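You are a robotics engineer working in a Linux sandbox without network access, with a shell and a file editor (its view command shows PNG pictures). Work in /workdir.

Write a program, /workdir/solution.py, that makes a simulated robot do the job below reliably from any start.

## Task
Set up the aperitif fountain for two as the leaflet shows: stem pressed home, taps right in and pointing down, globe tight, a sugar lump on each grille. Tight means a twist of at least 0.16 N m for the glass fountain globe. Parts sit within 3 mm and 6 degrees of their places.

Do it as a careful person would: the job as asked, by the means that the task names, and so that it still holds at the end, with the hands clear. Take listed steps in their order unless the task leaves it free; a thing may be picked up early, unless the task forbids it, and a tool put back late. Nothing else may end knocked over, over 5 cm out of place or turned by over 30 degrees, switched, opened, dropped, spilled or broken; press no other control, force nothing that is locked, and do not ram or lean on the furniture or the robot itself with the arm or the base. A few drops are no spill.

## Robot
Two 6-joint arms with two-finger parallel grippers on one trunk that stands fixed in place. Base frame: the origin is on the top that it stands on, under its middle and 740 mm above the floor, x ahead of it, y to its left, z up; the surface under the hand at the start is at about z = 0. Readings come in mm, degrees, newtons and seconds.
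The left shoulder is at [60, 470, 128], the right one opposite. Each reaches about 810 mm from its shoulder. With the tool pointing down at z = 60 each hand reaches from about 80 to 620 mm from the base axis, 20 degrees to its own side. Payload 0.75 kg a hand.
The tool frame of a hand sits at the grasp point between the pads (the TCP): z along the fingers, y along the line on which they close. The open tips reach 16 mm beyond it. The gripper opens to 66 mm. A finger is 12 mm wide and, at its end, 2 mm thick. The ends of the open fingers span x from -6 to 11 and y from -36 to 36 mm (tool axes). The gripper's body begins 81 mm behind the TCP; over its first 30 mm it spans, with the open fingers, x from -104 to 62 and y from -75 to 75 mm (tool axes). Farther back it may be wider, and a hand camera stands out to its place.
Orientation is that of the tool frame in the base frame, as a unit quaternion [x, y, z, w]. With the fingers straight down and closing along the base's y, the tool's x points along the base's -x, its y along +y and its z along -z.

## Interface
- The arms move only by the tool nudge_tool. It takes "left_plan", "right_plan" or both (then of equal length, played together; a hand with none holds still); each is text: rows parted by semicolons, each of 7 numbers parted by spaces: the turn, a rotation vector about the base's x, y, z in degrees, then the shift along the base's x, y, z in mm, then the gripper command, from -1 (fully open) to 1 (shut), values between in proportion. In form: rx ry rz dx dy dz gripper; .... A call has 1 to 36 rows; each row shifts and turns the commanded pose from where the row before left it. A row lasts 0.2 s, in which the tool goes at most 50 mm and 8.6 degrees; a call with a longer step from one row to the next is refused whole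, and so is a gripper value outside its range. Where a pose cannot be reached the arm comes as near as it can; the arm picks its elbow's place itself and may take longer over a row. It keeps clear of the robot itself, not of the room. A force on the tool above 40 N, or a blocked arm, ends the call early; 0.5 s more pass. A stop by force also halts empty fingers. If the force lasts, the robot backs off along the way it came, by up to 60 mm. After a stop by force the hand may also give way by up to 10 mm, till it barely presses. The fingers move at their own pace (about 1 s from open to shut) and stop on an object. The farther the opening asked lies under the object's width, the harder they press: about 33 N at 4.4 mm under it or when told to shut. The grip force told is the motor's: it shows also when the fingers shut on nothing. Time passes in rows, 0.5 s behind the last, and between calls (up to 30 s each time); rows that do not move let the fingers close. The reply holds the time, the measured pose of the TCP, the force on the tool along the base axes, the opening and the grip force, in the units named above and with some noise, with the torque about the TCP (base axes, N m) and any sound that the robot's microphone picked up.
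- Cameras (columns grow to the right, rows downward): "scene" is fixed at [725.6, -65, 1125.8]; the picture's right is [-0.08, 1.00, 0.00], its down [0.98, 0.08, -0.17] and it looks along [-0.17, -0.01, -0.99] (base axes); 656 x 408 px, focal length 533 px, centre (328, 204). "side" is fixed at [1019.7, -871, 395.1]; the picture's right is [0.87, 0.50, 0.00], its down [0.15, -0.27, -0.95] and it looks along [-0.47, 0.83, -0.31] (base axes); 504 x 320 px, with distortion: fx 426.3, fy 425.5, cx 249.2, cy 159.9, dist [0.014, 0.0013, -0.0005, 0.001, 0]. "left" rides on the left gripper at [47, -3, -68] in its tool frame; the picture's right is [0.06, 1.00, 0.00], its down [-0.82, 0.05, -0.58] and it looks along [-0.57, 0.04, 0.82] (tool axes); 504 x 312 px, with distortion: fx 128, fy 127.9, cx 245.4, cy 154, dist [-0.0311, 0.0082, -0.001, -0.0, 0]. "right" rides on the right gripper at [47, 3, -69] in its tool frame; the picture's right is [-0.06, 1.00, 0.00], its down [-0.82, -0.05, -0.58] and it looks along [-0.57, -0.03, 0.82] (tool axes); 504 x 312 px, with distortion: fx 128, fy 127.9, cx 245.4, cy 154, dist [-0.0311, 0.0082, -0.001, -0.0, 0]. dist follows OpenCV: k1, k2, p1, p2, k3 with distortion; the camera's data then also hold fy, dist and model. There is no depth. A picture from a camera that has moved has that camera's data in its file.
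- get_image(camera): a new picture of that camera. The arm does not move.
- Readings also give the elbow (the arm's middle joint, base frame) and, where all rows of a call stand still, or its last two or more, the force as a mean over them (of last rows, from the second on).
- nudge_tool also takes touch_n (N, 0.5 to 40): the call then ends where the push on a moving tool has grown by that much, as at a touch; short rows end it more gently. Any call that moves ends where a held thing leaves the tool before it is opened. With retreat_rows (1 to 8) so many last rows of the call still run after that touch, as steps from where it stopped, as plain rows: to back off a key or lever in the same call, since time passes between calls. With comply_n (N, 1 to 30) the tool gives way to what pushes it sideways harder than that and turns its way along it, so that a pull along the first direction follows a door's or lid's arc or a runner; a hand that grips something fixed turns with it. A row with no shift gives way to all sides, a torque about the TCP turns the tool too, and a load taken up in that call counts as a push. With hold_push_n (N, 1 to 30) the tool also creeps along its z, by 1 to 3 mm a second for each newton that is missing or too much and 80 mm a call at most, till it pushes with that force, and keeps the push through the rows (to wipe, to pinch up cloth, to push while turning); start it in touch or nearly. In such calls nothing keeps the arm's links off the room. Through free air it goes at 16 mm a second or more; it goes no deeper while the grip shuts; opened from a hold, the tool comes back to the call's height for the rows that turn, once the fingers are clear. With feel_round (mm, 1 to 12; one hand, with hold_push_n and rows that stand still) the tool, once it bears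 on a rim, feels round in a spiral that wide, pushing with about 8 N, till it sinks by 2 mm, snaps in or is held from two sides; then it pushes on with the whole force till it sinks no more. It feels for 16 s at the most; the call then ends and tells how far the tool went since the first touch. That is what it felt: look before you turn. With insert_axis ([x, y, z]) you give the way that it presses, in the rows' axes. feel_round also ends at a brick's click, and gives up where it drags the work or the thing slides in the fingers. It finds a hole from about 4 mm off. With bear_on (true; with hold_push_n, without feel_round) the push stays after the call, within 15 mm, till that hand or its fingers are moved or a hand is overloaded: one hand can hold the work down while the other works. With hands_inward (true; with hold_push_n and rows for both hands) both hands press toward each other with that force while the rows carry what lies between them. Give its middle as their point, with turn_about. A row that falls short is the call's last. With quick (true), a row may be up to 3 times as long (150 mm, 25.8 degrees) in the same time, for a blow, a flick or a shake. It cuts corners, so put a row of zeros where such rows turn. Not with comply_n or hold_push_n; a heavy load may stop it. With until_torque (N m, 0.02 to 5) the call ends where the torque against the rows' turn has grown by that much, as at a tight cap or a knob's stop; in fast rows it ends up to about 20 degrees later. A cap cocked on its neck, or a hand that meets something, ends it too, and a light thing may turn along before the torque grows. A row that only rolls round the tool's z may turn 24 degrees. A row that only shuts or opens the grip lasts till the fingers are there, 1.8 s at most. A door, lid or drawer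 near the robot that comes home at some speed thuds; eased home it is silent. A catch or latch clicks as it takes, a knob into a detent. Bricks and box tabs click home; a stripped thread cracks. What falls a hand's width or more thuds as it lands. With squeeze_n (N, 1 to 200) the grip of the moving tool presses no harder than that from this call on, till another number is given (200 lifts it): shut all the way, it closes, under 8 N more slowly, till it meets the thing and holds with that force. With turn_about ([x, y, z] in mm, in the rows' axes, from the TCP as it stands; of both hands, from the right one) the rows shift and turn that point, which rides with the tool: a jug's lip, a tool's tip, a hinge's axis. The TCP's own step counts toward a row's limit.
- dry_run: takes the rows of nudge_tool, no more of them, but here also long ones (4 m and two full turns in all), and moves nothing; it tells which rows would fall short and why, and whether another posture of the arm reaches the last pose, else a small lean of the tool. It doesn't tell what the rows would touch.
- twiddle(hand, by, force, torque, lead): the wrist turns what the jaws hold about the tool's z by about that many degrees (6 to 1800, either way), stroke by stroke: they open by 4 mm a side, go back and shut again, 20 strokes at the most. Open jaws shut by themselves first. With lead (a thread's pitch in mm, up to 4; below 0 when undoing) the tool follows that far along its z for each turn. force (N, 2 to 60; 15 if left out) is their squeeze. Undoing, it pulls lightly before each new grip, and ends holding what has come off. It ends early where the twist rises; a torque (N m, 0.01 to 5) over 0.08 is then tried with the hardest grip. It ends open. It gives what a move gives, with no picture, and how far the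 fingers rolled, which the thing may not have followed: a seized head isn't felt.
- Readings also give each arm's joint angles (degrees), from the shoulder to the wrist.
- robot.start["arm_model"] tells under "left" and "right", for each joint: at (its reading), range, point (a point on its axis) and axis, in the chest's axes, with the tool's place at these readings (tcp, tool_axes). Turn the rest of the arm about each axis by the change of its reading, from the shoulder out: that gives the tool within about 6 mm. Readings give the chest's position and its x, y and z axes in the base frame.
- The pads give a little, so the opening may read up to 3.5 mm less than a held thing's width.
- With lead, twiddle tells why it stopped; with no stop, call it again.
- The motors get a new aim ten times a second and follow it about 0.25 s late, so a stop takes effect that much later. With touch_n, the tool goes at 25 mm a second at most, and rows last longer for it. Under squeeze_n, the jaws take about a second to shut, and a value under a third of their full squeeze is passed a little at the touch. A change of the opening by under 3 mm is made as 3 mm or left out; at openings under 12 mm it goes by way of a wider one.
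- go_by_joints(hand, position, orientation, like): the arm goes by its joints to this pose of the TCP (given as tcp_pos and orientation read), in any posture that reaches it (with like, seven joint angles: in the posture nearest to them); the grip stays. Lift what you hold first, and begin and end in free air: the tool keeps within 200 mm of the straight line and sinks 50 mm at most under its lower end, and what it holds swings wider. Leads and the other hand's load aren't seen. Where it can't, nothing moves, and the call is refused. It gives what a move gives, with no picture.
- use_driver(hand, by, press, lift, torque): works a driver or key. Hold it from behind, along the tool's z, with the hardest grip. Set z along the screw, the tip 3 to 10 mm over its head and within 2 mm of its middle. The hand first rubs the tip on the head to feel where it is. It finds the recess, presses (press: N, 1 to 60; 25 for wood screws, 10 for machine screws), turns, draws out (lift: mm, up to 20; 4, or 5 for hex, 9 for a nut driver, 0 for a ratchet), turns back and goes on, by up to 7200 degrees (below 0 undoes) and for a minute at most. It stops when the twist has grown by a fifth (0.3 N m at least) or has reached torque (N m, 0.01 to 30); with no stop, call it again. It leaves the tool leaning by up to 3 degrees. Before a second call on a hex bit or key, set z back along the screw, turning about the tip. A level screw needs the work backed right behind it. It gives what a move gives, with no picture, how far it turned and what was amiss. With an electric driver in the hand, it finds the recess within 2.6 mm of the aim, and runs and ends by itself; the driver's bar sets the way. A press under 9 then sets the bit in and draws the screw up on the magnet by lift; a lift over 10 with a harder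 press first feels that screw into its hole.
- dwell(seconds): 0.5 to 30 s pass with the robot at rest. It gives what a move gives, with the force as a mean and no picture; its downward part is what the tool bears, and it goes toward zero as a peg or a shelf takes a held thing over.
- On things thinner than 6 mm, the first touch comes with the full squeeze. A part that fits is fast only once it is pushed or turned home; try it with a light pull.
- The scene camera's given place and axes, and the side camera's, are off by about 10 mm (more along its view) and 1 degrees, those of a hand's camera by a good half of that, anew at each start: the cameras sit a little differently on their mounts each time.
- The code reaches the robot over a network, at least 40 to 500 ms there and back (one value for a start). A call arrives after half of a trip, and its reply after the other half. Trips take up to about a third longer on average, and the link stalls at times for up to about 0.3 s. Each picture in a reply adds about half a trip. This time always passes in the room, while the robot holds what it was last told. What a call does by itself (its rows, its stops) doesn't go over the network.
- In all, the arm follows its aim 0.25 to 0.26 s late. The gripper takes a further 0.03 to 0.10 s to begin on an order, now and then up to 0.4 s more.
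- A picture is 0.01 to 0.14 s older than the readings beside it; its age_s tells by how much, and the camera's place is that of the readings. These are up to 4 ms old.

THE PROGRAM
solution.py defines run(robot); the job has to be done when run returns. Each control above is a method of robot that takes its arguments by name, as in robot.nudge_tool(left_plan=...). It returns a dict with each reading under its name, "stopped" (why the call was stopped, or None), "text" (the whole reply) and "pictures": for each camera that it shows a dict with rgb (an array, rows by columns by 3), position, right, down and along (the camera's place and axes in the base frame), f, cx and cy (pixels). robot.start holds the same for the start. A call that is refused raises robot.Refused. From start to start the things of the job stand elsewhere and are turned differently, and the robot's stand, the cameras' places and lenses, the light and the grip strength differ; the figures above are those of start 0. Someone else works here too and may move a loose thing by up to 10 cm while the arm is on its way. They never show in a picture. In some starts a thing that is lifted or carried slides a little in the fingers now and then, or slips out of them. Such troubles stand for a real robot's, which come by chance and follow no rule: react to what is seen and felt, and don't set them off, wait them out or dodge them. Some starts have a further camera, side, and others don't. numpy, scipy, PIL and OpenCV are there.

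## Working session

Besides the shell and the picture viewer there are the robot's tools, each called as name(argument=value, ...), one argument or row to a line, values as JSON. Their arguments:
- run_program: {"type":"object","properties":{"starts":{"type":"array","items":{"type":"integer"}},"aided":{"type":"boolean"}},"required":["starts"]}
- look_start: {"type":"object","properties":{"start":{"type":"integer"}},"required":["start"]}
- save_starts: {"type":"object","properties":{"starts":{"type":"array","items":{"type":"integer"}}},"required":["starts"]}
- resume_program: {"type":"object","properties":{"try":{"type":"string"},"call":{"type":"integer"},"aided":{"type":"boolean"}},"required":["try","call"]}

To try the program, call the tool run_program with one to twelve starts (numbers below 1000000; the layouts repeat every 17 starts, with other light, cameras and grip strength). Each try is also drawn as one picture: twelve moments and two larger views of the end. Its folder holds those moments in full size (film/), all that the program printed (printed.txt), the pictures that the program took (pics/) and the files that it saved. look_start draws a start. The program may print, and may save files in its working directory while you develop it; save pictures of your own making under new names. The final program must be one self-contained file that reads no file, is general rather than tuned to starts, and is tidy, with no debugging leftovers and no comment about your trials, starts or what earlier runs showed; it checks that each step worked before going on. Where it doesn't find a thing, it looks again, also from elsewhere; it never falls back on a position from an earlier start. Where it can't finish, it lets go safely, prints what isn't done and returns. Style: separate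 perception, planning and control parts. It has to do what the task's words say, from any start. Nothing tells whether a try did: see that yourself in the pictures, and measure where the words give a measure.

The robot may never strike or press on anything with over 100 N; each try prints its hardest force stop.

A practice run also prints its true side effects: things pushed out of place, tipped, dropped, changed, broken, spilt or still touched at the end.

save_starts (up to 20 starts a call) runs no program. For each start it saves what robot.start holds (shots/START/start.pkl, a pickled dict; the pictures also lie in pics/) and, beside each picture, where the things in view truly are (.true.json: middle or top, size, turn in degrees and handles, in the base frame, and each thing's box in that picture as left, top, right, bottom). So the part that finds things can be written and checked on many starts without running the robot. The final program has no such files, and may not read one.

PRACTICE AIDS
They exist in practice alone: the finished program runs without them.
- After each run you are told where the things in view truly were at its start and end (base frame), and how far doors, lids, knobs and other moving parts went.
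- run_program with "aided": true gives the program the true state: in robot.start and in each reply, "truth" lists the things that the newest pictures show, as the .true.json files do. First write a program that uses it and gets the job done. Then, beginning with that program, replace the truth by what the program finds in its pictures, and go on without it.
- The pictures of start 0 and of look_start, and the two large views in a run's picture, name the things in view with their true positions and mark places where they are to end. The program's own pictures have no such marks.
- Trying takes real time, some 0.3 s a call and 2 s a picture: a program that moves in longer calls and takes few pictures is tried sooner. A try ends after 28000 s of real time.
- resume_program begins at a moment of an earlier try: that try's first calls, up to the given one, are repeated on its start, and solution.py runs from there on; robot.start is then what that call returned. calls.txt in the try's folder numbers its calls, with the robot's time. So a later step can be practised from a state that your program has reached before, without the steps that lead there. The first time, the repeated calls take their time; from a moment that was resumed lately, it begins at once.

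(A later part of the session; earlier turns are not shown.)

```bash
cd /workdir && awk '$2>=20 && $2<=62 && ($1=="glide"||$1=="look")' runs/013_start3/trace.txt | cut -c1-200; echo; awk '$2>=383 && ($1=="glide"||$1=="look")' runs/013_start3/trace.txt | cut -c1-200
```

```text
  look 21 left plinth:0.67 board:0.52 board:0.83 glass:0.23 grille:0.75 tap:0.48 glass:0.24 stem:0.66 globe:0.65 (1.1s)
  look 23 right plinth:0.66 board:0.72 glass:0.39 grille:0.72 glass:0.35 grille:0.42 stem:0.55 (1.2s)
    glide 24 l miss [ 0.1  0.2  0.4 -0.  -0.2 -0.3] push 0.00 F [-3.   3.3 -4.8] T [ 0.03  0.12 -0.05] gap 43.90 sur [ 0.19  1.03 -0.32 -0.23 -0.34  0.45]
  look 25 left plinth:0.69 board:0.54 board:0.80 glass:0.17 grille:0.74 tap:0.55 glass:0.21 stem:0.67 globe:0.64 (0.8s)
  look 26 right plinth:0.66 board:0.56 board:0.71 glass:0.40 grille:0.74 glass:0.28 grille:0.45 stem:0.57 (0.9s)
    glide 27 l miss [ 0.3  2.   0.3  0.4 -0.1  0. ] push 0.00 F [-7.1  5.5 -5.9] T [-0.04 -0.03  0.08] gap 43.90 sur [ 0.15  1.29 -0.85  0.01  0.38  0.26]
    glide 28 l miss [ 1.1 -1.   1.  -0.2 -0.6  0.1] push 0.00 F [-3.8  3.2 -4.1] T [ 0.05 -0.06  0.02] gap 43.90 sur [ 0.09  1.23 -0.52  0.35  0.19 -0.07]
    glide 29 l miss [-0.  -0.5 -1.7  0.1  0.3  0. ] push 0.00 F [-0.1 -0.3 -1.6] T [-0.02 -0.14  0.09] gap 43.90 sur [-0.23  1.02  0.39  0.18  0.29  0.15]
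    glide 30 l miss [ 0.2  0.4 -2.3 -0.1  0.1 -0.2] push 0.00 F [ 4.1 -3.6 -3. ] T [ 0.    0.06 -0.07] gap 43.90 sur [-0.12 -1.33  0.41 -0.36 -0.3   0.14]
    glide 31 l miss [-0.9 -0.5 -0.7  0.2  0.2 -0.1] push 0.00 F [ 0.9 -0.2 -6. ] T [ 0.01  0.05 -0.06] gap 43.90 sur [ 0.15 -1.38 -0.36 -0.2  -0.14  0.11]
    glide 32 l miss [-0.7 -0.1  1.8 -0.2  0.1 -0.1] push 0.00 F [ 7.3 -3.   0. ] T [ 0.19  0.08 -0.05] gap 43.90 sur [-0.2  -1.25  0.69  0.06 -0.55 -0.26]
    glide 33 l miss [-0.6 -1.6  3.3 -0.8  0.4  0.2] push 0.00 F [ 2.3 -0.8  8.6] T [ 0.2   0.29 -0.09] gap 43.90 sur [ 0.02  1.48  0.59 -1.07 -0.21 -0.39]
    glide 34 l miss [-0.5 -2.6  5.  -1.   0.4  0.4] push 0.00 F [1.  0.2 9.2] T [ 0.19  0.28 -0.09] gap 43.90 sur [ 0.22  1.45  0.76 -1.28 -0.12 -0.52]
    glide 35 l miss [-1.4 -2.4  4.8 -1.2  0.1 -0.4] push 3.00 F [1.  0.4 8.4] T [-0.32 -0.19  0.06] gap 43.90 sur [ 0.07  1.48  0.7  -1.38  0.28  0.23]
    glide 36 l miss [-1.5 -2.2  4.7 -1.1 -0.  -0.4] push 6.00 F [ 4.6 -2.2 15.2] T [-0.14  0.06 -0.09] gap 43.90 sur [ 0.22  1.57  0.6  -1.34  0.22  0.93]
    glide 38 l miss [ 0.1 -0.5 -2.3 -0.1  0.2 -0.1] push 0.00 F [-5.9  2.8 -5.5] T [-0.13 -0.11  0.07] gap 43.90 sur [-0.09  1.21 -0.75 -0.48  0.48  0.46]
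  look 39 left plinth:0.70 board:0.59 board:0.80 glass:0.16 grille:0.75 tap:0.48 glass:0.20 stem:0.61 globe:0.61 (1.0s)
  look 40 right plinth:0.64 board:0.54 board:0.71 glass:0.39 grille:0.75 glass:0.37 grille:0.50 stem:0.55 (1.0s)
    glide 41 l miss [ 1.7  0.6 -0.6 -0.   0.  -0. ] push 0.00 F [ 5.  -3.9 -2.2] T [ 0.09 -0.03 -0.01] gap 43.90 sur [-0.21 -1.36  0.38  0.26 -0.13 -0.11]
    glide 42 l miss [ 1.   0.3 -2.3  0.1  0.   0.2] push 0.00 F [ 7.2 -4.4 -2.7] T [ 0.13  0.02 -0.05] gap 43.90 sur [ 0.26 -1.43  0.37 -0.1  -0.03  0.34]
    glide 43 l miss [-0.7 -0.3 -1.2 -0.  -0.  -0.2] push 0.00 F [-1.4 -0.5 -6.6] T [-0.02 -0.12  0.06] gap 43.90 sur [ 0.18 -1.39 -0.61  0.02  0.38  0.4 ]
    glide 44 l miss [ 0.2  0.5  1.7 -0.  -0.  -0.2] push 0.00 F [ 1.9  0.2 -4.1] T [ 0.09  0.01 -0.01] gap 43.90 sur [-0.17 -0.28 -0.2  -0.24 -0.02  0.33]
    glide 45 l miss [ 0.3  0.5  0.6  0.2 -0.2 -0. ] push 0.00 F [ 6.9 -4.5 -2.7] T [ 0.05  0.04 -0.11] gap 43.90 sur [ 0.25 -1.33  0.6   0.02 -0.39  0.02]
    glide 46 l miss [ 0.4 -0.9  0.5 -0.3 -0.1 -0.2] push 0.00 F [ 0.6 -0.3 -1.1] T [ 0.17  0.   -0.11] gap 43.90 sur [ 0.02  1.25  0.8   0.1  -0.29 -0.12]
    glide 47 l miss [ 0.4 -1.1  2.2 -0.3 -0.3 -0.1] push 0.00 F [ 6.5 -4.3 -2.1] T [-0.09  0.03  0.  ] gap 43.90 sur [ 0.05 -1.48  1.03 -0.37 -0.48 -0.18]
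    glide 48 l miss [ 0.6 -0.1  2.4 -0.2 -0.5 -0.4] push 0.00 F [ 5.6 -5.5 -2. ] T [-0.03  0.07 -0.07] gap 43.90 sur [-0.18 -1.36  0.92 -0.24 -0.51  0.1 ]
    glide 49 l miss [ 1.4 -0.2  1.  -0.4 -0.3  0.4] push 0.00 F [ 5.4 -2.2 -1.6] T [ 0.13 -0.08 -0.08] gap 43.90 sur [0.24 0.36 0.33 0.02 0.23 0.35]
    glide 50 l miss [-0.5 -0.5 -1.2  0.1 -0.1 -0.4] push 0.00 F [ 2.  -1.5 -1.8] T [ 0.1   0.05 -0.08] gap 43.90 sur [ 0.19  1.18  0.64  0.29 -0.45  0.11]
    glide 51 l miss [-0.2 -0.2  0.2 -0.3  0.   0. ] push 0.00 F [ 2.  -0.1  1.9] T [ 0.26  0.06 -0.08] gap 43.90 sur [ 0.21  1.5   0.28 -0.07 -0.13 -0.07]
    glide 52 l miss [-0.5 -2.1  4.8 -0.8  0.  -0. ] push 0.00 F [2.1 0.3 5.3] T [ 0.22  0.14 -0.05] gap 43.90 sur [ 0.19  1.57  0.81 -0.5  -0.36 -0.24]
    glide 53 l miss [-0.6 -1.   5.  -0.5  0.2 -0.1] push 4.67 F [1.4 1.6 7.3] T [ 0.17  0.18 -0.08] gap 43.90 sur [ 0.21  1.51  1.05 -0.14 -0.77 -0.46]
    glide 54 l miss [-0.  -0.6  4.8 -0.5  0.   0. ] push 9.33 F [ 0.5  1.1 12.2] T [ 0.16  0.19 -0.05] gap 43.90 sur [ 0.24  1.55  0.93 -0.1  -0.63 -0.46]
    glide 55 l miss [-0.7 -0.8  4.2 -0.4 -0.1 -0.4] push 14.00 F [ 0.4  1.  16.6] T [ 0.06  0.22 -0.03] gap 43.90 sur [ 0.22  1.51  0.97  0.11 -0.75 -0.29]
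    glide 56 l miss [ 1.8  2.9  4.2 -0.   0.   0.3] push 14.00 F [ 0.4  6.9 20.3] T [-0.14  0.32  0.05] gap 43.90 sur [ 0.6   1.68  0.81  0.28 -0.76 -0.6 ]
    glide 60 l miss [ 1.2  1.3  6.1 -0.4 -0.4  0.4] push 0.00 F [ 0.8 -0.1 -2.5] T [-0.02 -0.06  0.08] gap 52.90 sur [-0.03 -0.97 -0.19 -0.33  0.2   0.09]
  look 61 left plinth:0.63 board:0.55 board:0.70 glass:0.16 grille:0.74 tap:0.45 glass:0.24 grille:0.74 stem:0.48 globe:0.63 (0.7s)
  look 62 right plinth:0.67 board:0.58 board:0.68 glass:0.38 grille:0.73 glass:0.40 grille:0.60 tap:0.48 stem:0.39 (0.7s)

  look 384 left plinth:0.18 board:0.70 lump:0.85 tap:0.67 key:0.39 (0.8s)
    glide 385 l miss [ 0.7  0.5 -2.   0.3 -0.1  0.2] push 0.00 F [-5.4 -0.4  0.4] T [-0.05  0.1  -0.05] gap 33.00 sur [ 0.06  1.64 -1.17 -0.29  0.47  0.36]
    glide 386 l miss [ 4.  -0.2  6.8  0.  -1.4 -0.2] push 0.00 F [-0.8  0.4 -2.5] T [ 0.07 -0.06  0.03] gap 33.00 sur [-0.16 -1.12 -0.39 -0.09  0.44  0.12]
    glide 387 l miss [-1.5 -0.5 -3.2 -0.2  0.3  0.2] push 0.00 F [0.9 0.2 1.6] T [ 0.01 -0.04  0.03] gap 33.00 sur [-0.09  1.52  0.33 -0.38  0.36  0.46]
    glide 388 l miss [ 2.2  0.7  7.1  0.1 -0.7  0.4] push 0.00 F [ 0.8 -0.6 -2.7] T [ 0.04  0.08 -0.01] gap 33.00 sur [ 0.   -0.94 -0.6  -0.24  0.25  0.08]
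    glide 389 l miss [-2.5 -1.2 -2.4 -0.1  0.4 -0.5] push 0.00 F [1.8 0.4 1.9] T [ 0.02  0.   -0.01] gap 33.00 sur [ 0.03  1.55  0.29  0.08  0.13 -0.2 ]
    glide 390 l miss [-3.5 -0.7 -3.6 -0.3  0.4  0.2] push 0.00 F [1.6 0.2 1. ] T [ 0.03  0.09 -0.05] gap 33.00 sur [ 0.2   1.62 -0.28 -0.12  0.06  0.56]
    glide 391 l miss [-0.9 -1.3 -2.2 -0.   0.4  0.3] push 0.00 F [-5.5 -1.1  0.2] T [ 0.   -0.04  0.02] gap 33.00 sur [ 0.02  1.38 -0.81 -0.12  0.2   0.01]
    glide 392 l miss [ 2.4 -1.5  7.6  0.  -0.8 -0.3] push 0.00 F [ 0.8 -0.8 -1. ] T [ 0.06  0.03 -0.02] gap 33.00 sur [-0.28 -1.04 -0.29  0.13 -0.06 -0.42]
    glide 395 l miss [ 1.   0.4  5.1  0.1 -0.7  0. ] push 0.00 F [-1.1  0.2 -2.6] T [ 0.01 -0.13  0.07] gap 33.00 sur [-0.18 -1.25 -0.69 -0.21  0.26  0.45]
```

```bash
cd /workdir && cat > ov.py <<'EOF'
import sys,cv2,glob,numpy as np
run=sys.argv[1]; run=glob.glob('/workdir/runs/'+run+'*')[0]
ims=[]
for n in sys.argv[2:]:
    f=sorted(glob.glob(f'{run}/ov/{int(n):04d}_*.jpg'))[0]; im=cv2.imread(f)
    if 'scene' not in f: im=im[:,200:1000]
    im=cv2.resize(im,(800,749)); cv2.putText(im,f.split('/')[-1],(5,20),0,0.7,(0,0,255),2); ims.append(im)
while len(ims)%2: ims.append(ims[0]*0)
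cv2.imwrite('/workdir/v/a.jpg',np.vstack([np.hstack(ims[i:i+2]) for i in range(0,len(ims),2)]),[1,85])
EOF
grep "look" runs/013_start3/trace.txt | awk '$2>=65 && $2<=100' | cut -c1-200; python3 ov.py 013 76 81 87 88
```

```text
  look 66 right board:0.60 grille:0.57 lump:0.79 tap:0.48 key:0.42 globe:0.75 (0.8s)
  look 68 right plinth:0.59 board:0.87 board:0.60 grille:0.64 tap:0.58 glass:0.26 tap:0.09 stem:0.51 globe:0.56 (1.0s)
  look 70 left plinth:0.63 board:0.41 board:0.72 grille:0.65 tap:0.69 (0.7s)
  look 72 left plinth:0.65 board:0.39 board:0.82 glass:0.34 grille:0.46 tap:0.26 grille:0.75 stem:0.44 globe:0.71 (0.9s)
  look 76 right plinth:0.64 board:0.62 board:0.73 glass:0.55 grille:0.68 tap:0.49 glass:0.58 grille:0.60 stem:0.51 globe:0.78 (0.8s)
  look 81 right plinth:0.64 board:0.53 board:0.70 glass:0.47 grille:0.62 tap:0.50 glass:0.50 grille:0.63 tap:0.55 stem:0.58 globe:0.76 (1.0s)
  look 83 right plinth:0.68 board:0.77 glass:0.53 glass:0.55 grille:0.69 tap:0.49 key:0.43 stem:0.35 (0.9s)
  look 85 left plinth:0.65 board:0.56 glass:0.26 grille:0.49 tap:0.22 glass:0.90 stem:0.52 globe:0.44 (1.1s)
  look 87 right plinth:0.68 board:0.75 glass:0.61 glass:0.56 grille:0.68 tap:0.71 key:0.40 stem:0.35 (0.8s)
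  look 88 left plinth:0.64 board:0.54 glass:0.29 grille:0.49 glass:0.77 stem:0.51 globe:0.41 (1.1s)
  look 99 right plinth:0.71 board:0.76 glass:0.63 glass:0.60 grille:0.71 tap:0.60 key:0.40 stem:0.33 (0.8s)
  look 100 left plinth:0.63 board:0.49 glass:0.23 grille:0.43 tap:0.14 glass:0.76 stem:0.53 globe:0.44 (0.9s)
```

View /workdir/v/a.jpg

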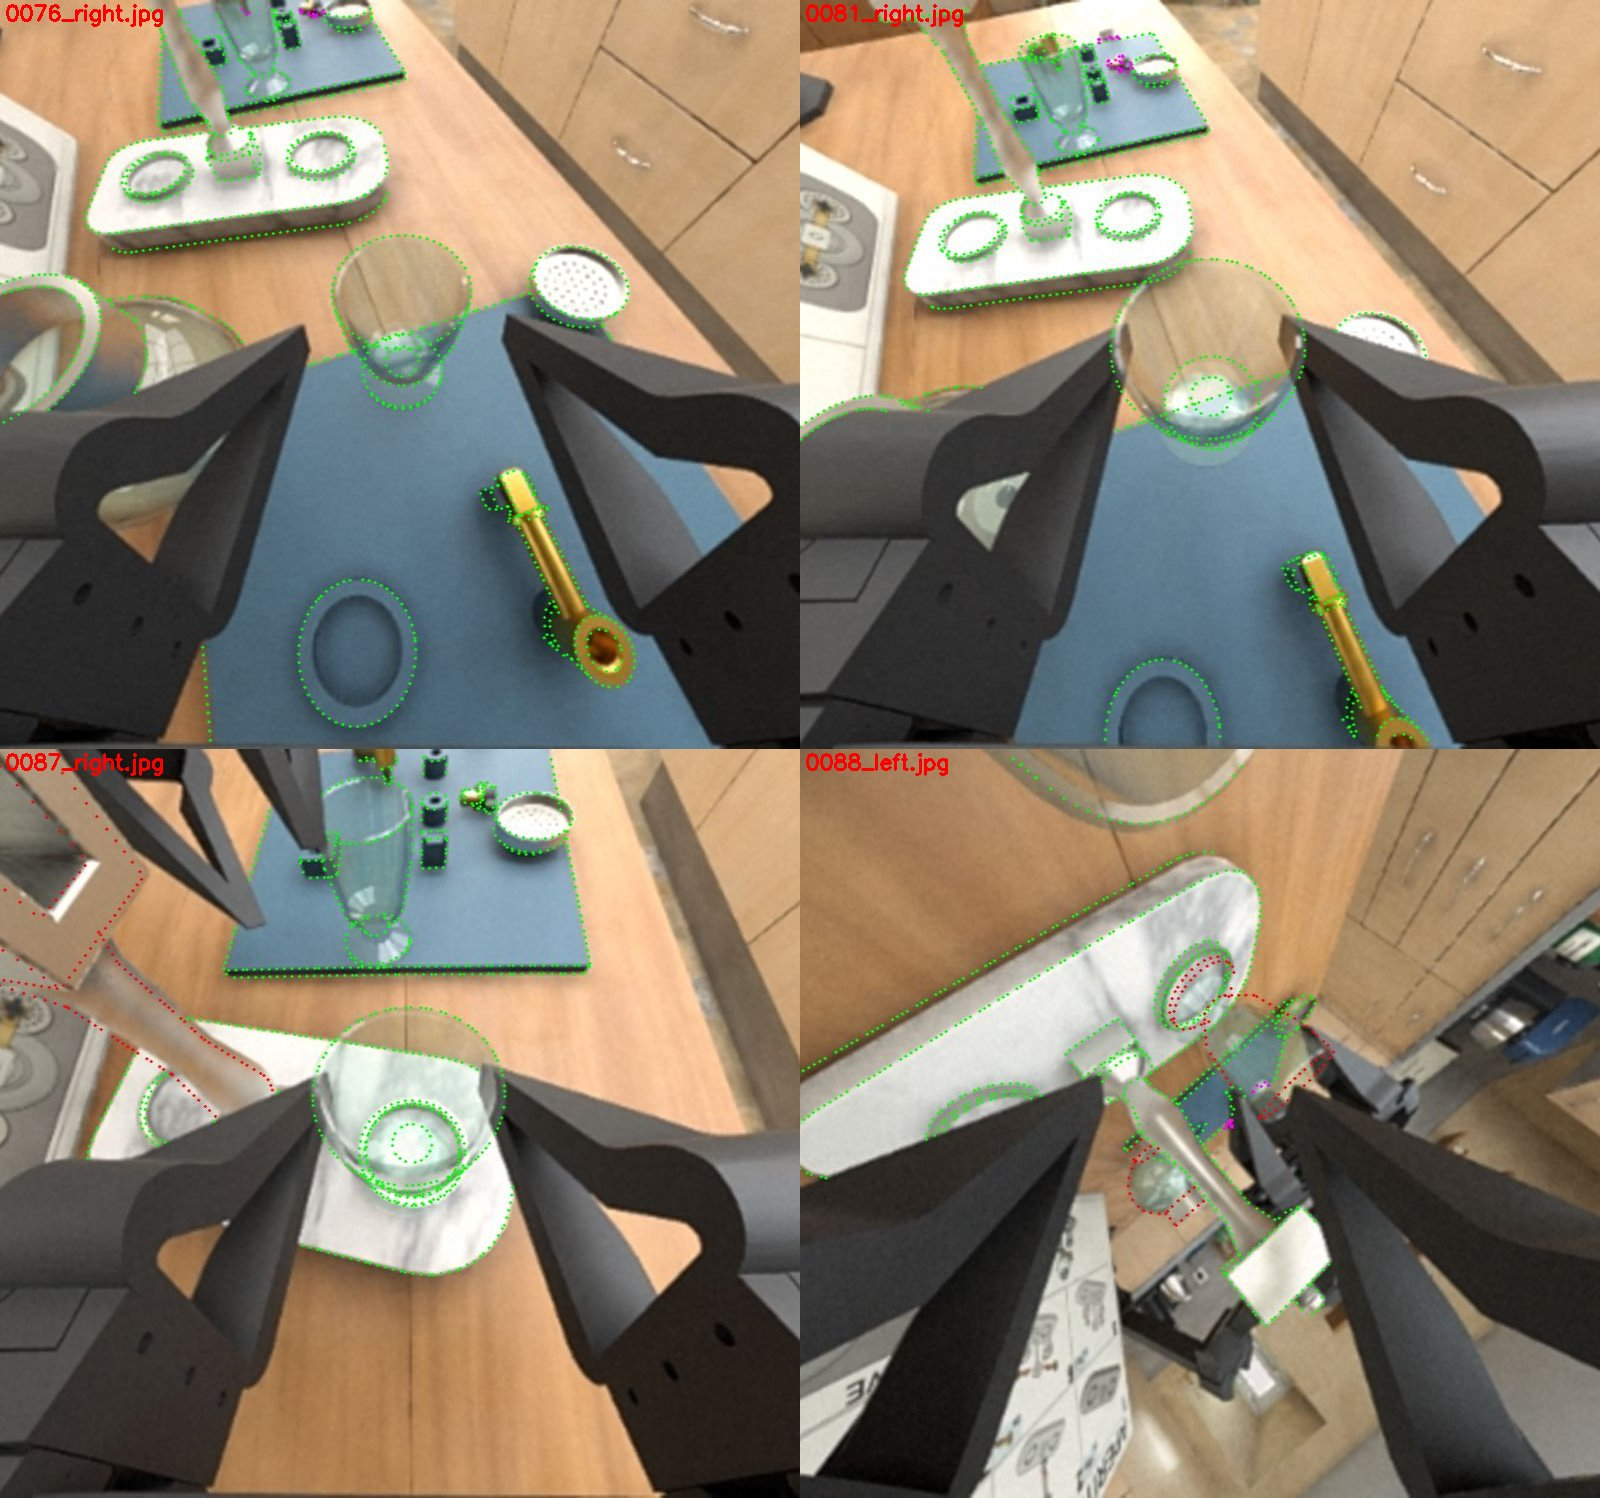

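```bash
cd /workdir && ls -la . src exp && wc -l src/*.py exp/*.py
```

```text
.:
total 236
drwxr-xr-x 10 agent agent  4096 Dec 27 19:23 .
drwxr-xr-x 22 root  root   4096 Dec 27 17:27 ..
drwxr-xr-x  2 agent agent  4096 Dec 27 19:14 __pycache__
-rw-r--r--  1 agent agent  4388 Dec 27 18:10 ba.py
-rwxr-xr-x  1 agent agent   189 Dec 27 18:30 build.sh
-rw-r--r--  1 agent agent  1166 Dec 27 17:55 crop.py
-rw-r--r--  1 agent agent  1260 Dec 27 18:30 dev.py
drwxr-xr-x  2 agent agent  4096 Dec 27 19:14 exp
-rw-r--r--  1 agent agent  1686 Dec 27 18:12 fit1.py
-rw-r--r--  1 agent agent   507 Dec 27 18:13 fit2.py
-rw-r--r--  1 agent agent  1867 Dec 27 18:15 fit3.py
-rw-r--r--  1 agent agent  1048 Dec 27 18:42 fit4.py
-rw-r--r--  1 agent agent  2018 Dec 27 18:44 fit5.py
-rw-r--r--  1 agent agent  1843 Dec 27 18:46 fit6.py
-rw-r--r--  1 agent agent  3713 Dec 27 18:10 fit_finger.py
-rw-r--r--  1 agent agent   491 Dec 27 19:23 ov.py
-rw-r--r--  1 agent agent  3816 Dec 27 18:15 parts_dev.py
drwxr-xr-x  2 agent agent  4096 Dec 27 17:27 pics
-rw-r--r--  1 agent agent  1016 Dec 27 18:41 rect.py
drwxr-xr-x 15 agent agent  4096 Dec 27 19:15 runs
-rw-r--r--  1 agent agent  3608 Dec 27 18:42 shapes_dev.py
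drwxr-xr-x 19 agent agent  4096 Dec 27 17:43 shots
-rw-r--r--  1 agent agent 94618 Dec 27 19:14 solution.py
drwxr-xr-x  2 agent agent  4096 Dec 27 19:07 src
drwxr-xr-x  3 agent agent  4096 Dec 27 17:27 start0
-rw-r--r--  1 agent agent   419 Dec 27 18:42 t1.py
-rw-r--r--  1 agent agent  1191 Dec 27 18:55 t2.py
-rw-r--r--  1 agent agent  1984 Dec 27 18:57 t3.py
-rw-r--r--  1 agent agent   405 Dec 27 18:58 t4.py
-rw-r--r--  1 agent agent  1253 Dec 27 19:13 t5.py
-rw-r--r--  1 agent agent  1013 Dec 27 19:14 t6.py
-rw-r--r--  1 agent agent   656 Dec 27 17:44 tools_show.py
drwxr-xr-x  2 agent agent  4096 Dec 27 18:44 v

exp:
total 32
drwxr-xr-x  2 agent agent 4096 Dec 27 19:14 .
drwxr-xr-x 10 agent agent 4096 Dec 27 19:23 ..
-rw-r--r--  1 agent agent 2663 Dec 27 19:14 a1.py
-rw-r--r--  1 agent agent 5911 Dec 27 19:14 common.py
-rw-r--r--  1 agent agent 3358 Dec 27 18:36 gather.py
-rw-r--r--  1 agent agent  971 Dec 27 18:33 jit.py
-rw-r--r--  1 agent agent    1 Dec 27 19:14 resume.txt

src:
total 124
drwxr-xr-x  2 agent agent 4096 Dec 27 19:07 .
drwxr-xr-x 10 agent agent 4096 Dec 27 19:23 ..
-rw-r--r--  1 agent agent 4081 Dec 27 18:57 01_geometry.py
-rw-r--r--  1 agent agent 3446 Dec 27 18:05 02_arm.py
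-rw-r--r--  1 agent agent 7797 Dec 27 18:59 03_shape.py
-rw-r--r--  1 agent agent 4825 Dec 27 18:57 04_parts.py
-rw-r--r--  1 agent agent 6261 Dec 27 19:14 04_parts2.py
-rw-r--r--  1 agent agent 9533 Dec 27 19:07 05_picture.py
-rw-r--r--  1 agent agent 9698 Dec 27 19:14 06_belief.py
-rw-r--r--  1 agent agent 3438 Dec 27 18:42 07_search.py
-rw-r--r--  1 agent agent 4632 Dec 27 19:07 08_room.py
-rw-r--r--  1 agent agent 6926 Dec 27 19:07 09_space.py
-rw-r--r--  1 agent agent 7119 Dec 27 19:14 10_grasp.py
-rw-r--r--  1 agent agent 8968 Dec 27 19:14 11_hand.py
-rw-r--r--  1 agent agent 9320 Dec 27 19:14 12_job.py
-rw-r--r--  1 agent agent 7561 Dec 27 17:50 kin0.py
   131 src/01_geometry.py
    69 src/02_arm.py
   152 src/03_shape.py
    94 src/04_parts.py
   136 src/04_parts2.py
   182 src/05_picture.py
   233 src/06_belief.py
    62 src/07_search.py
    88 src/08_room.py
   122 src/09_space.py
   134 src/10_grasp.py
   166 src/11_hand.py
   200 src/12_job.py
   129 src/kin0.py
    39 exp/a1.py
    93 exp/common.py
    56 exp/gather.py
    20 exp/jit.py
  2106 total
```

```bash
cd /workdir && cat src/01_geometry.py src/02_arm.py src/03_shape.py
```

```text
"""Sets up the aperitif fountain in the order of its leaflet.

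Stem, glasses, grilles, sugar lumps, taps, keys and globe are put on the plinth one after the
other. The file has four parts:

  models      the arms, the grippers and the parts, as geometry
  perception  finds the parts and keeps track of them and of the hands' true places
  planning    chooses grips, postures and paths that reach and that touch nothing
  control     moves the soft arms exactly, and does and checks the steps of the job

Lengths are in mm, angles in degrees unless a name says otherwise, poses are 4 x 4 matrices.
"""
import copy
import dataclasses
import functools
import itertools

import cv2
import numpy as np
from scipy.spatial import ConvexHull
from scipy.spatial.distance import cdist
from scipy.spatial.transform import Rotation

# ======================================================================================
# Models
# ======================================================================================

X, Y, Z = np.eye(3)
RAD = np.pi / 180


def unit(v):
    v = np.asarray(v, float)
    return v / np.maximum(np.linalg.norm(v, axis=-1, keepdims=True), 1e-12)


def norm(v):
    return np.linalg.norm(v, axis=-1)


def shift(v):
    """The pose, or poses, that shift by v."""
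    v = np.asarray(v, float)
    pose = np.tile(np.eye(4), v.shape[:-1] + (1, 1))
    pose[..., :3, 3] = v
    return pose


def turn(axis, angle=1.0):
    """The pose, or poses, that turn about the origin by the rotation vector axis * angle."""
    vector = np.asarray(axis, float) * np.asarray(angle, float)[..., None]
    pose = shift(np.zeros_like(vector))
    matrices = Rotation.from_rotvec(vector.reshape(-1, 3), degrees=True).as_matrix()
    pose[..., :3, :3] = matrices.reshape(vector.shape + (3,))
    return pose


def turn_about(point, axis, angle=1.0):
    return shift(point) @ turn(axis, angle) @ shift(-np.asarray(point))


def frame(origin, z, x):
    """The pose at origin with that z axis, and its x axis as near to x as can be."""
    z = unit(z)
    y = unit(np.cross(z, x))
    pose = shift(np.broadcast_to(origin, y.shape))
    pose[..., :3, 0], pose[..., :3, 1], pose[..., :3, 2] = np.cross(y, z), y, z
    return pose


def inverse(pose):
    return np.linalg.inv(pose)


def place(pose):
    return pose[..., :3, 3]


def apply(pose, points):
    """Points moved by a pose; with many poses, all points by each of them."""
    points = np.asarray(points, float)
    if points.ndim == 1:
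        return pose[..., :3, :3] @ points + place(pose)
    return points @ np.swapaxes(pose[..., :3, :3], -1, -2) + place(pose)[..., None, :]


def rotation_vector(pose):
    matrices = pose[..., :3, :3]
    vectors = Rotation.from_matrix(matrices.reshape(-1, 3, 3)).as_rotvec(degrees=True)
    return vectors.reshape(matrices.shape[:-1])


def difference(a, b):
    """The shift and the turn, in outer axes, that lead from pose b to pose a."""
    return np.concatenate([place(a) - place(b), rotation_vector(a @ inverse(b))], -1)


def nudged(pose, step):
    """The pose shifted by step[:3] and turned about its own origin by step[3:], in outer axes."""
    step = np.asarray(step, float)
    moved = turn(step[..., 3:]) @ pose
    moved[..., :3, 3] = place(pose) + step[..., :3]
    return moved


def distance(a, b):
    """How far two poses are apart, in mm and in degrees."""
    d = difference(a, b)
    return norm(d[..., :3]), norm(d[..., 3:])


def angle_between(a, b):
    return np.arccos(np.clip((unit(a) * unit(b)).sum(-1), -1, 1)) / RAD


def heading(v):
    return np.arctan2(v[..., 1], v[..., 0]) / RAD


def twists(pose):
    """The motions of space (as speed at the origin and spin) of the six steps of nudged."""
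    return np.block([[np.eye(3), np.cross(place(pose), np.eye(3)).T * RAD],
                     [np.zeros((3, 3)), np.eye(3) * RAD]])


def carried(pose):
    """The matrix that takes motions of space from the axes of a pose to the outer axes."""
    r = pose[:3, :3]
    return np.block([[r, np.cross(place(pose), r.T).T], [np.zeros((3, 3)), r]])


class Arm:
    """The six joints of one arm: waist, shoulder, elbow, forearm roll, wrist pitch, wrist roll."""

    def __init__(self, start, hand):
        model = start["arm_model"][hand]
        used = [i for i, axis in enumerate(model["axis"]) if norm(axis) > 0]
        points = np.array(model["point"])[used] + start["chest position"]
        tcp = np.add(model["tcp"], start["chest position"])
        self.hand = hand
        self.sense = np.sign(model["axis"][0][2])
        self.limits = np.array(model["range"])[used]
        self.shoulder = points[1]
        self.upper, self.fore = norm(points[2] - points[1]), norm(points[4] - points[2])
        self.tool = norm(tcp - points[4])
        self.bend = angle_between(points[2] - points[1], Z) - model["at"][used[1]]

    def links(self, q):
        """The poses of the six links, each on its joint's axis, and of the TCP."""
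        q = np.moveaxis(np.asarray(q, float), -1, 0)
        waist = shift(self.shoulder) @ turn(Z, self.sense * q[0])
        upper = waist @ turn(Y, q[1] + self.bend)
        elbow = upper @ shift(Z * self.upper) @ turn(Y, q[2] - self.bend)
        fore = elbow @ shift(Z * self.fore) @ turn(Z, self.sense * q[3])
        wrist = fore @ turn(Y, q[4])
        hand = wrist @ turn(Z, self.sense * q[5])
        return waist, upper, elbow, fore, wrist, hand, hand @ shift(Z * self.tool)

    def tcp(self, q):
        return self.links(q)[-1]

    def joint_twists(self, q):
        """The motion of space for one degree of each joint, as columns."""
        axes = (self.sense * Z, Y, Y, self.sense * Z, Y, self.sense * Z)
        spins = np.array([link[:3, :3] @ axis for link, axis in zip(self.links(q), axes)])
        origins = np.array([place(link) for link in self.links(q)[:6]])
        return np.hstack([np.cross(origins, spins), spins]).T * RAD

    def solve(self, poses):
        """Both postures (wrist bent down, wrist bent up) for each pose; NaN where there is none."""
        wrist = place(poses) - poses[..., :3, 2] * self.tool - self.shoulder
        span = norm(wrist)
        reached = span < self.upper + self.fore
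        slope = angle_between(wrist, Z)

        def corner(near, far):
            return np.arccos(np.clip((near ** 2 + span ** 2 - far ** 2) / (2 * near * span), -1, 1)) / RAD

        waist = heading(wrist)
        shoulder = slope - corner(self.upper, self.fore) - self.bend
        forearm = slope + corner(self.fore, self.upper)
        m = np.swapaxes(turn(Z, waist) @ turn(Y, forearm), -1, -2) @ poses
        postures = []
        for side in (1, -1):
            pitch = side * np.arccos(np.clip(m[..., 2, 2], -1, 1)) / RAD
            roll = np.arctan2(side * m[..., 1, 2], side * m[..., 0, 2]) / RAD
            spin = np.arctan2(side * m[..., 2, 1], -side * m[..., 2, 0]) / RAD
            q = np.stack([self.sense * waist, shoulder, forearm - shoulder,
                          self.sense * roll, pitch, self.sense * spin], -1)
            inside = reached & np.all((q > self.limits[:, 0]) & (q < self.limits[:, 1]), -1)
            postures.append(np.where(inside[..., None], q, np.nan))
        return np.stack(postures)

    def nearest(self, poses, like):
        """For each pose the posture that is nearest to like."""
        both = self.solve(poses)
        apart = np.nan_to_num(np.abs(both - like).sum(-1), nan=np.inf)
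        return np.where((apart[0] <= apart[1])[..., None], both[0], both[1])


def along(a, b, step):
    """Points spread evenly between a and b, without the ends."""
    count = sample_count(norm(np.subtract(b, a)), step)
    return np.add(a, np.outer((np.arange(count) + 0.5) / count, np.subtract(b, a)))


def sample_count(length, step):
    return max(1, int(round(length / step)))


def rectangle(length, width):
    return np.array([[1, 1], [-1, 1], [-1, -1], [1, -1]]) * [length / 2, width / 2]


def circle(radius, count):
    angles = (np.arange(count) + 0.5) * 2 * np.pi / count
    return radius * np.stack([np.cos(angles), np.sin(angles), np.zeros(count)], 1)


class Shape:
    """A rigid body as sharp edges and turned surfaces (to see it) and convex solids (to touch it)."""

    FACETS = 12

    def __init__(self, step, shade=0, faint=6.0):
        self.step = step
        self.shade = shade                  # -1: darker than what lies behind it, 1: brighter
        self.faint = faint                  # the contrast of an edge that is half trusted
        self.rims = np.zeros((0, 4, 3))     # point, tangent and the normals of both faces
        self.limbs = np.zeros((0, 3, 3))    # centre, axis and (radius, normal outward, normal along)
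        self.planes = np.zeros((0, self.FACETS + 2, 4))
        self.opaque = np.zeros(0, bool)
        self.corners = []

    def edge(self, a, b, normal_a, normal_b, at=np.eye(4)):
        rows = [[p, unit(np.subtract(b, a)), unit(normal_a), unit(normal_b)] for p in along(a, b, self.step)]
        return self._add_rims(np.array(rows), at)

    def solid(self, corners, at=np.eye(4), opaque=True):
        """Adds the convex hull of some corners."""
        corners = apply(at, corners)
        planes = ConvexHull(corners).equations
        planes = planes[np.unique(planes.round(3), axis=0, return_index=True)[1]]
        width = max(len(planes), self.planes.shape[1])
        self.planes = np.concatenate([self.planes[:, np.arange(width) % self.planes.shape[1]],
                                      planes[None, np.arange(width) % len(planes)]])
        self.opaque = np.append(self.opaque, opaque)
        self.corners.append(corners)
        return self

    def prism(self, outline, low, high, at=np.eye(4)):
        """Adds an upright prism over a convex outline that runs anticlockwise."""
        ring = np.column_stack([outline, np.zeros(len(outline))])
        following = np.roll(ring, -1, 0)
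        walls = unit(np.cross(following - ring, Z))
        for a, b, wall, before in zip(ring, following, walls, np.roll(walls, 1, 0)):
            self.edge(a + low * Z, b + low * Z, wall, -Z, at).edge(a + high * Z, b + high * Z, wall, Z, at)
            if angle_between(wall, before) > 40:
                self.edge(a + low * Z, a + high * Z, wall, before, at)
        return self.solid(np.vstack([ring + low * Z, ring + high * Z]), at)

    def box(self, length, width, low, high, at=np.eye(4)):
        return self.prism(rectangle(length, width), low, high, at)

    def mouth(self, outline, at):
        """Adds the rim of a hole in a face; at is the hole's middle with z out of the face."""
        ring = np.column_stack([np.asarray(outline)[:, :2], np.zeros(len(outline))])
        for a, b in zip(ring, np.roll(ring, -1, 0)):
            self.edge(a, b, Z, Z, at)
        return self

    def turned(self, profile, at=np.eye(4), opaque=True):
        """Adds a body of revolution about z; the profile of (radius, z) runs up its outside."""
        for a, b in zip(profile, profile[1:]):
            if b[1] > a[1]:
                self.solid(np.vstack([circle(r, self.FACETS) + Z * z for r, z in (a, b)]), at, opaque)
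        return self._add_surface(np.array(profile, float), at)

    def tube(self, inner, outer, low, high):
        """Adds a round wall about z."""
        spokes = circle(1, self.FACETS) * 1.02
        for pair in zip(spokes, np.roll(spokes, 1, 0)):
            self.solid([spoke * r + Z * z for spoke in pair for r in (inner, outer) for z in (low, high)], opaque=False)
        return self._add_surface(np.array([(outer, low), (outer, high), (inner, high)]), np.eye(4))

    def _add_surface(self, profile, at):
        runs = np.diff(profile, axis=0)
        normals = unit(np.stack([runs[:, 1], -runs[:, 0]], 1))
        for (radius, z), a, b in zip(profile[1:], normals, normals[1:]):
            out = circle(1, max(10, sample_count(2 * np.pi * radius, self.step)))
            faces = [out * n[0] + Z * n[1] for n in (a, b)]
            self._add_rims(np.stack([out * radius + Z * z, np.cross(Z, out), *faces], 1), at)
        for a, b, normal in zip(profile, profile[1:], normals):
            if normal[0] > 0.01:
                rows = [[apply(at, Z * z), at[:3, 2], [radius, *normal]] for radius, z in along(a, b, self.step)]
                self.limbs = np.concatenate([self.limbs, rows])
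        return self

    def _add_rims(self, rows, at):
        rows = rows @ at[:3, :3].T
        rows[:, 0] += place(at)
        self.rims = np.concatenate([self.rims, rows])
        return self

    def finish(self):
        corners = np.vstack(self.corners)
        self.middle = (corners.min(0) + corners.max(0)) / 2
        self.radius = norm(corners - self.middle).max()
        self.hull = corners[ConvexHull(corners).vertices]
        return self

    def clearance(self, points):
        """How far points in the shape's own axes lie outside it; never too much."""
        flat = points.reshape(-1, 3)
        heights = flat @ self.planes[..., :3].reshape(-1, 3).T + self.planes[..., 3].ravel()
        return heights.reshape(len(flat), *self.planes.shape[:2]).max(2).min(1).reshape(points.shape[:-1])

    def hides(self, eye, points, slack=0.35):
        """Which points, in the shape's own axes, it hides from the eye."""
        planes = self.planes[self.opaque]
        if not len(planes) or not len(points):
            return np.zeros(len(points), bool)
        start = planes[..., :3] @ eye + planes[..., 3] + slack
        rate = ((points - eye) @ planes[..., :3].reshape(-1, 3).T).reshape(-1, *start.shape)
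        crossing = -start / np.where(np.abs(rate) < 1e-9, 1e-9, rate)
        enter = np.where(rate <= -1e-9, crossing, 0).max(2)
        leave = np.where(rate > -1e-9, crossing, 1).min(2)
        return (enter < leave).any(1)

    def outline(self, eye):
        """The edges seen from an eye in the shape's own axes: points, tangents, outward directions.

        The outward direction is zero for an edge that is not on the contour; a blunt edge shows only there.
        """
        point, tangent, face_a, face_b = np.moveaxis(self.rims, 1, 0)
        view = unit(eye - point)
        facing = np.stack([(face_a * view).sum(1), (face_b * view).sum(1)])
        outward = np.where(facing.min(0)[:, None] < 0.05, face_a + face_b, 0)
        blunt = (1e-6 < norm(face_a - face_b)) & (norm(face_a - face_b) < 0.55)
        shown = np.where(blunt, facing[0] * facing[1] < 0, facing.max(0) > 0.05)
        rows = [np.stack([point, tangent, outward], 1)[shown]]
        centre, axis, (radius, across, lengthwise) = self.limbs[:, 0], self.limbs[:, 1], self.limbs[:, 2].T[..., None]
        height = ((eye - centre) * axis).sum(1, keepdims=True)
        radial = eye - centre - axis * height
        cosine = (radius - lengthwise * height / across) / np.maximum(norm(radial), 1e-6)[:, None]
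        sine = np.sqrt(np.maximum(1 - cosine ** 2, 0))
        for side in (1, -1):
            out = unit(radial) * cosine + np.cross(axis, unit(radial)) * side * sine
            limb = [centre + out * radius, axis * across - out * lengthwise, out * across + axis * lengthwise]
            rows.append(np.stack(limb, 1)[np.abs(cosine[:, 0]) < 0.97])
        rows = np.concatenate(rows)
        return np.moveaxis(rows[~self.hides(eye, rows[:, 0])], 1, 0)
```

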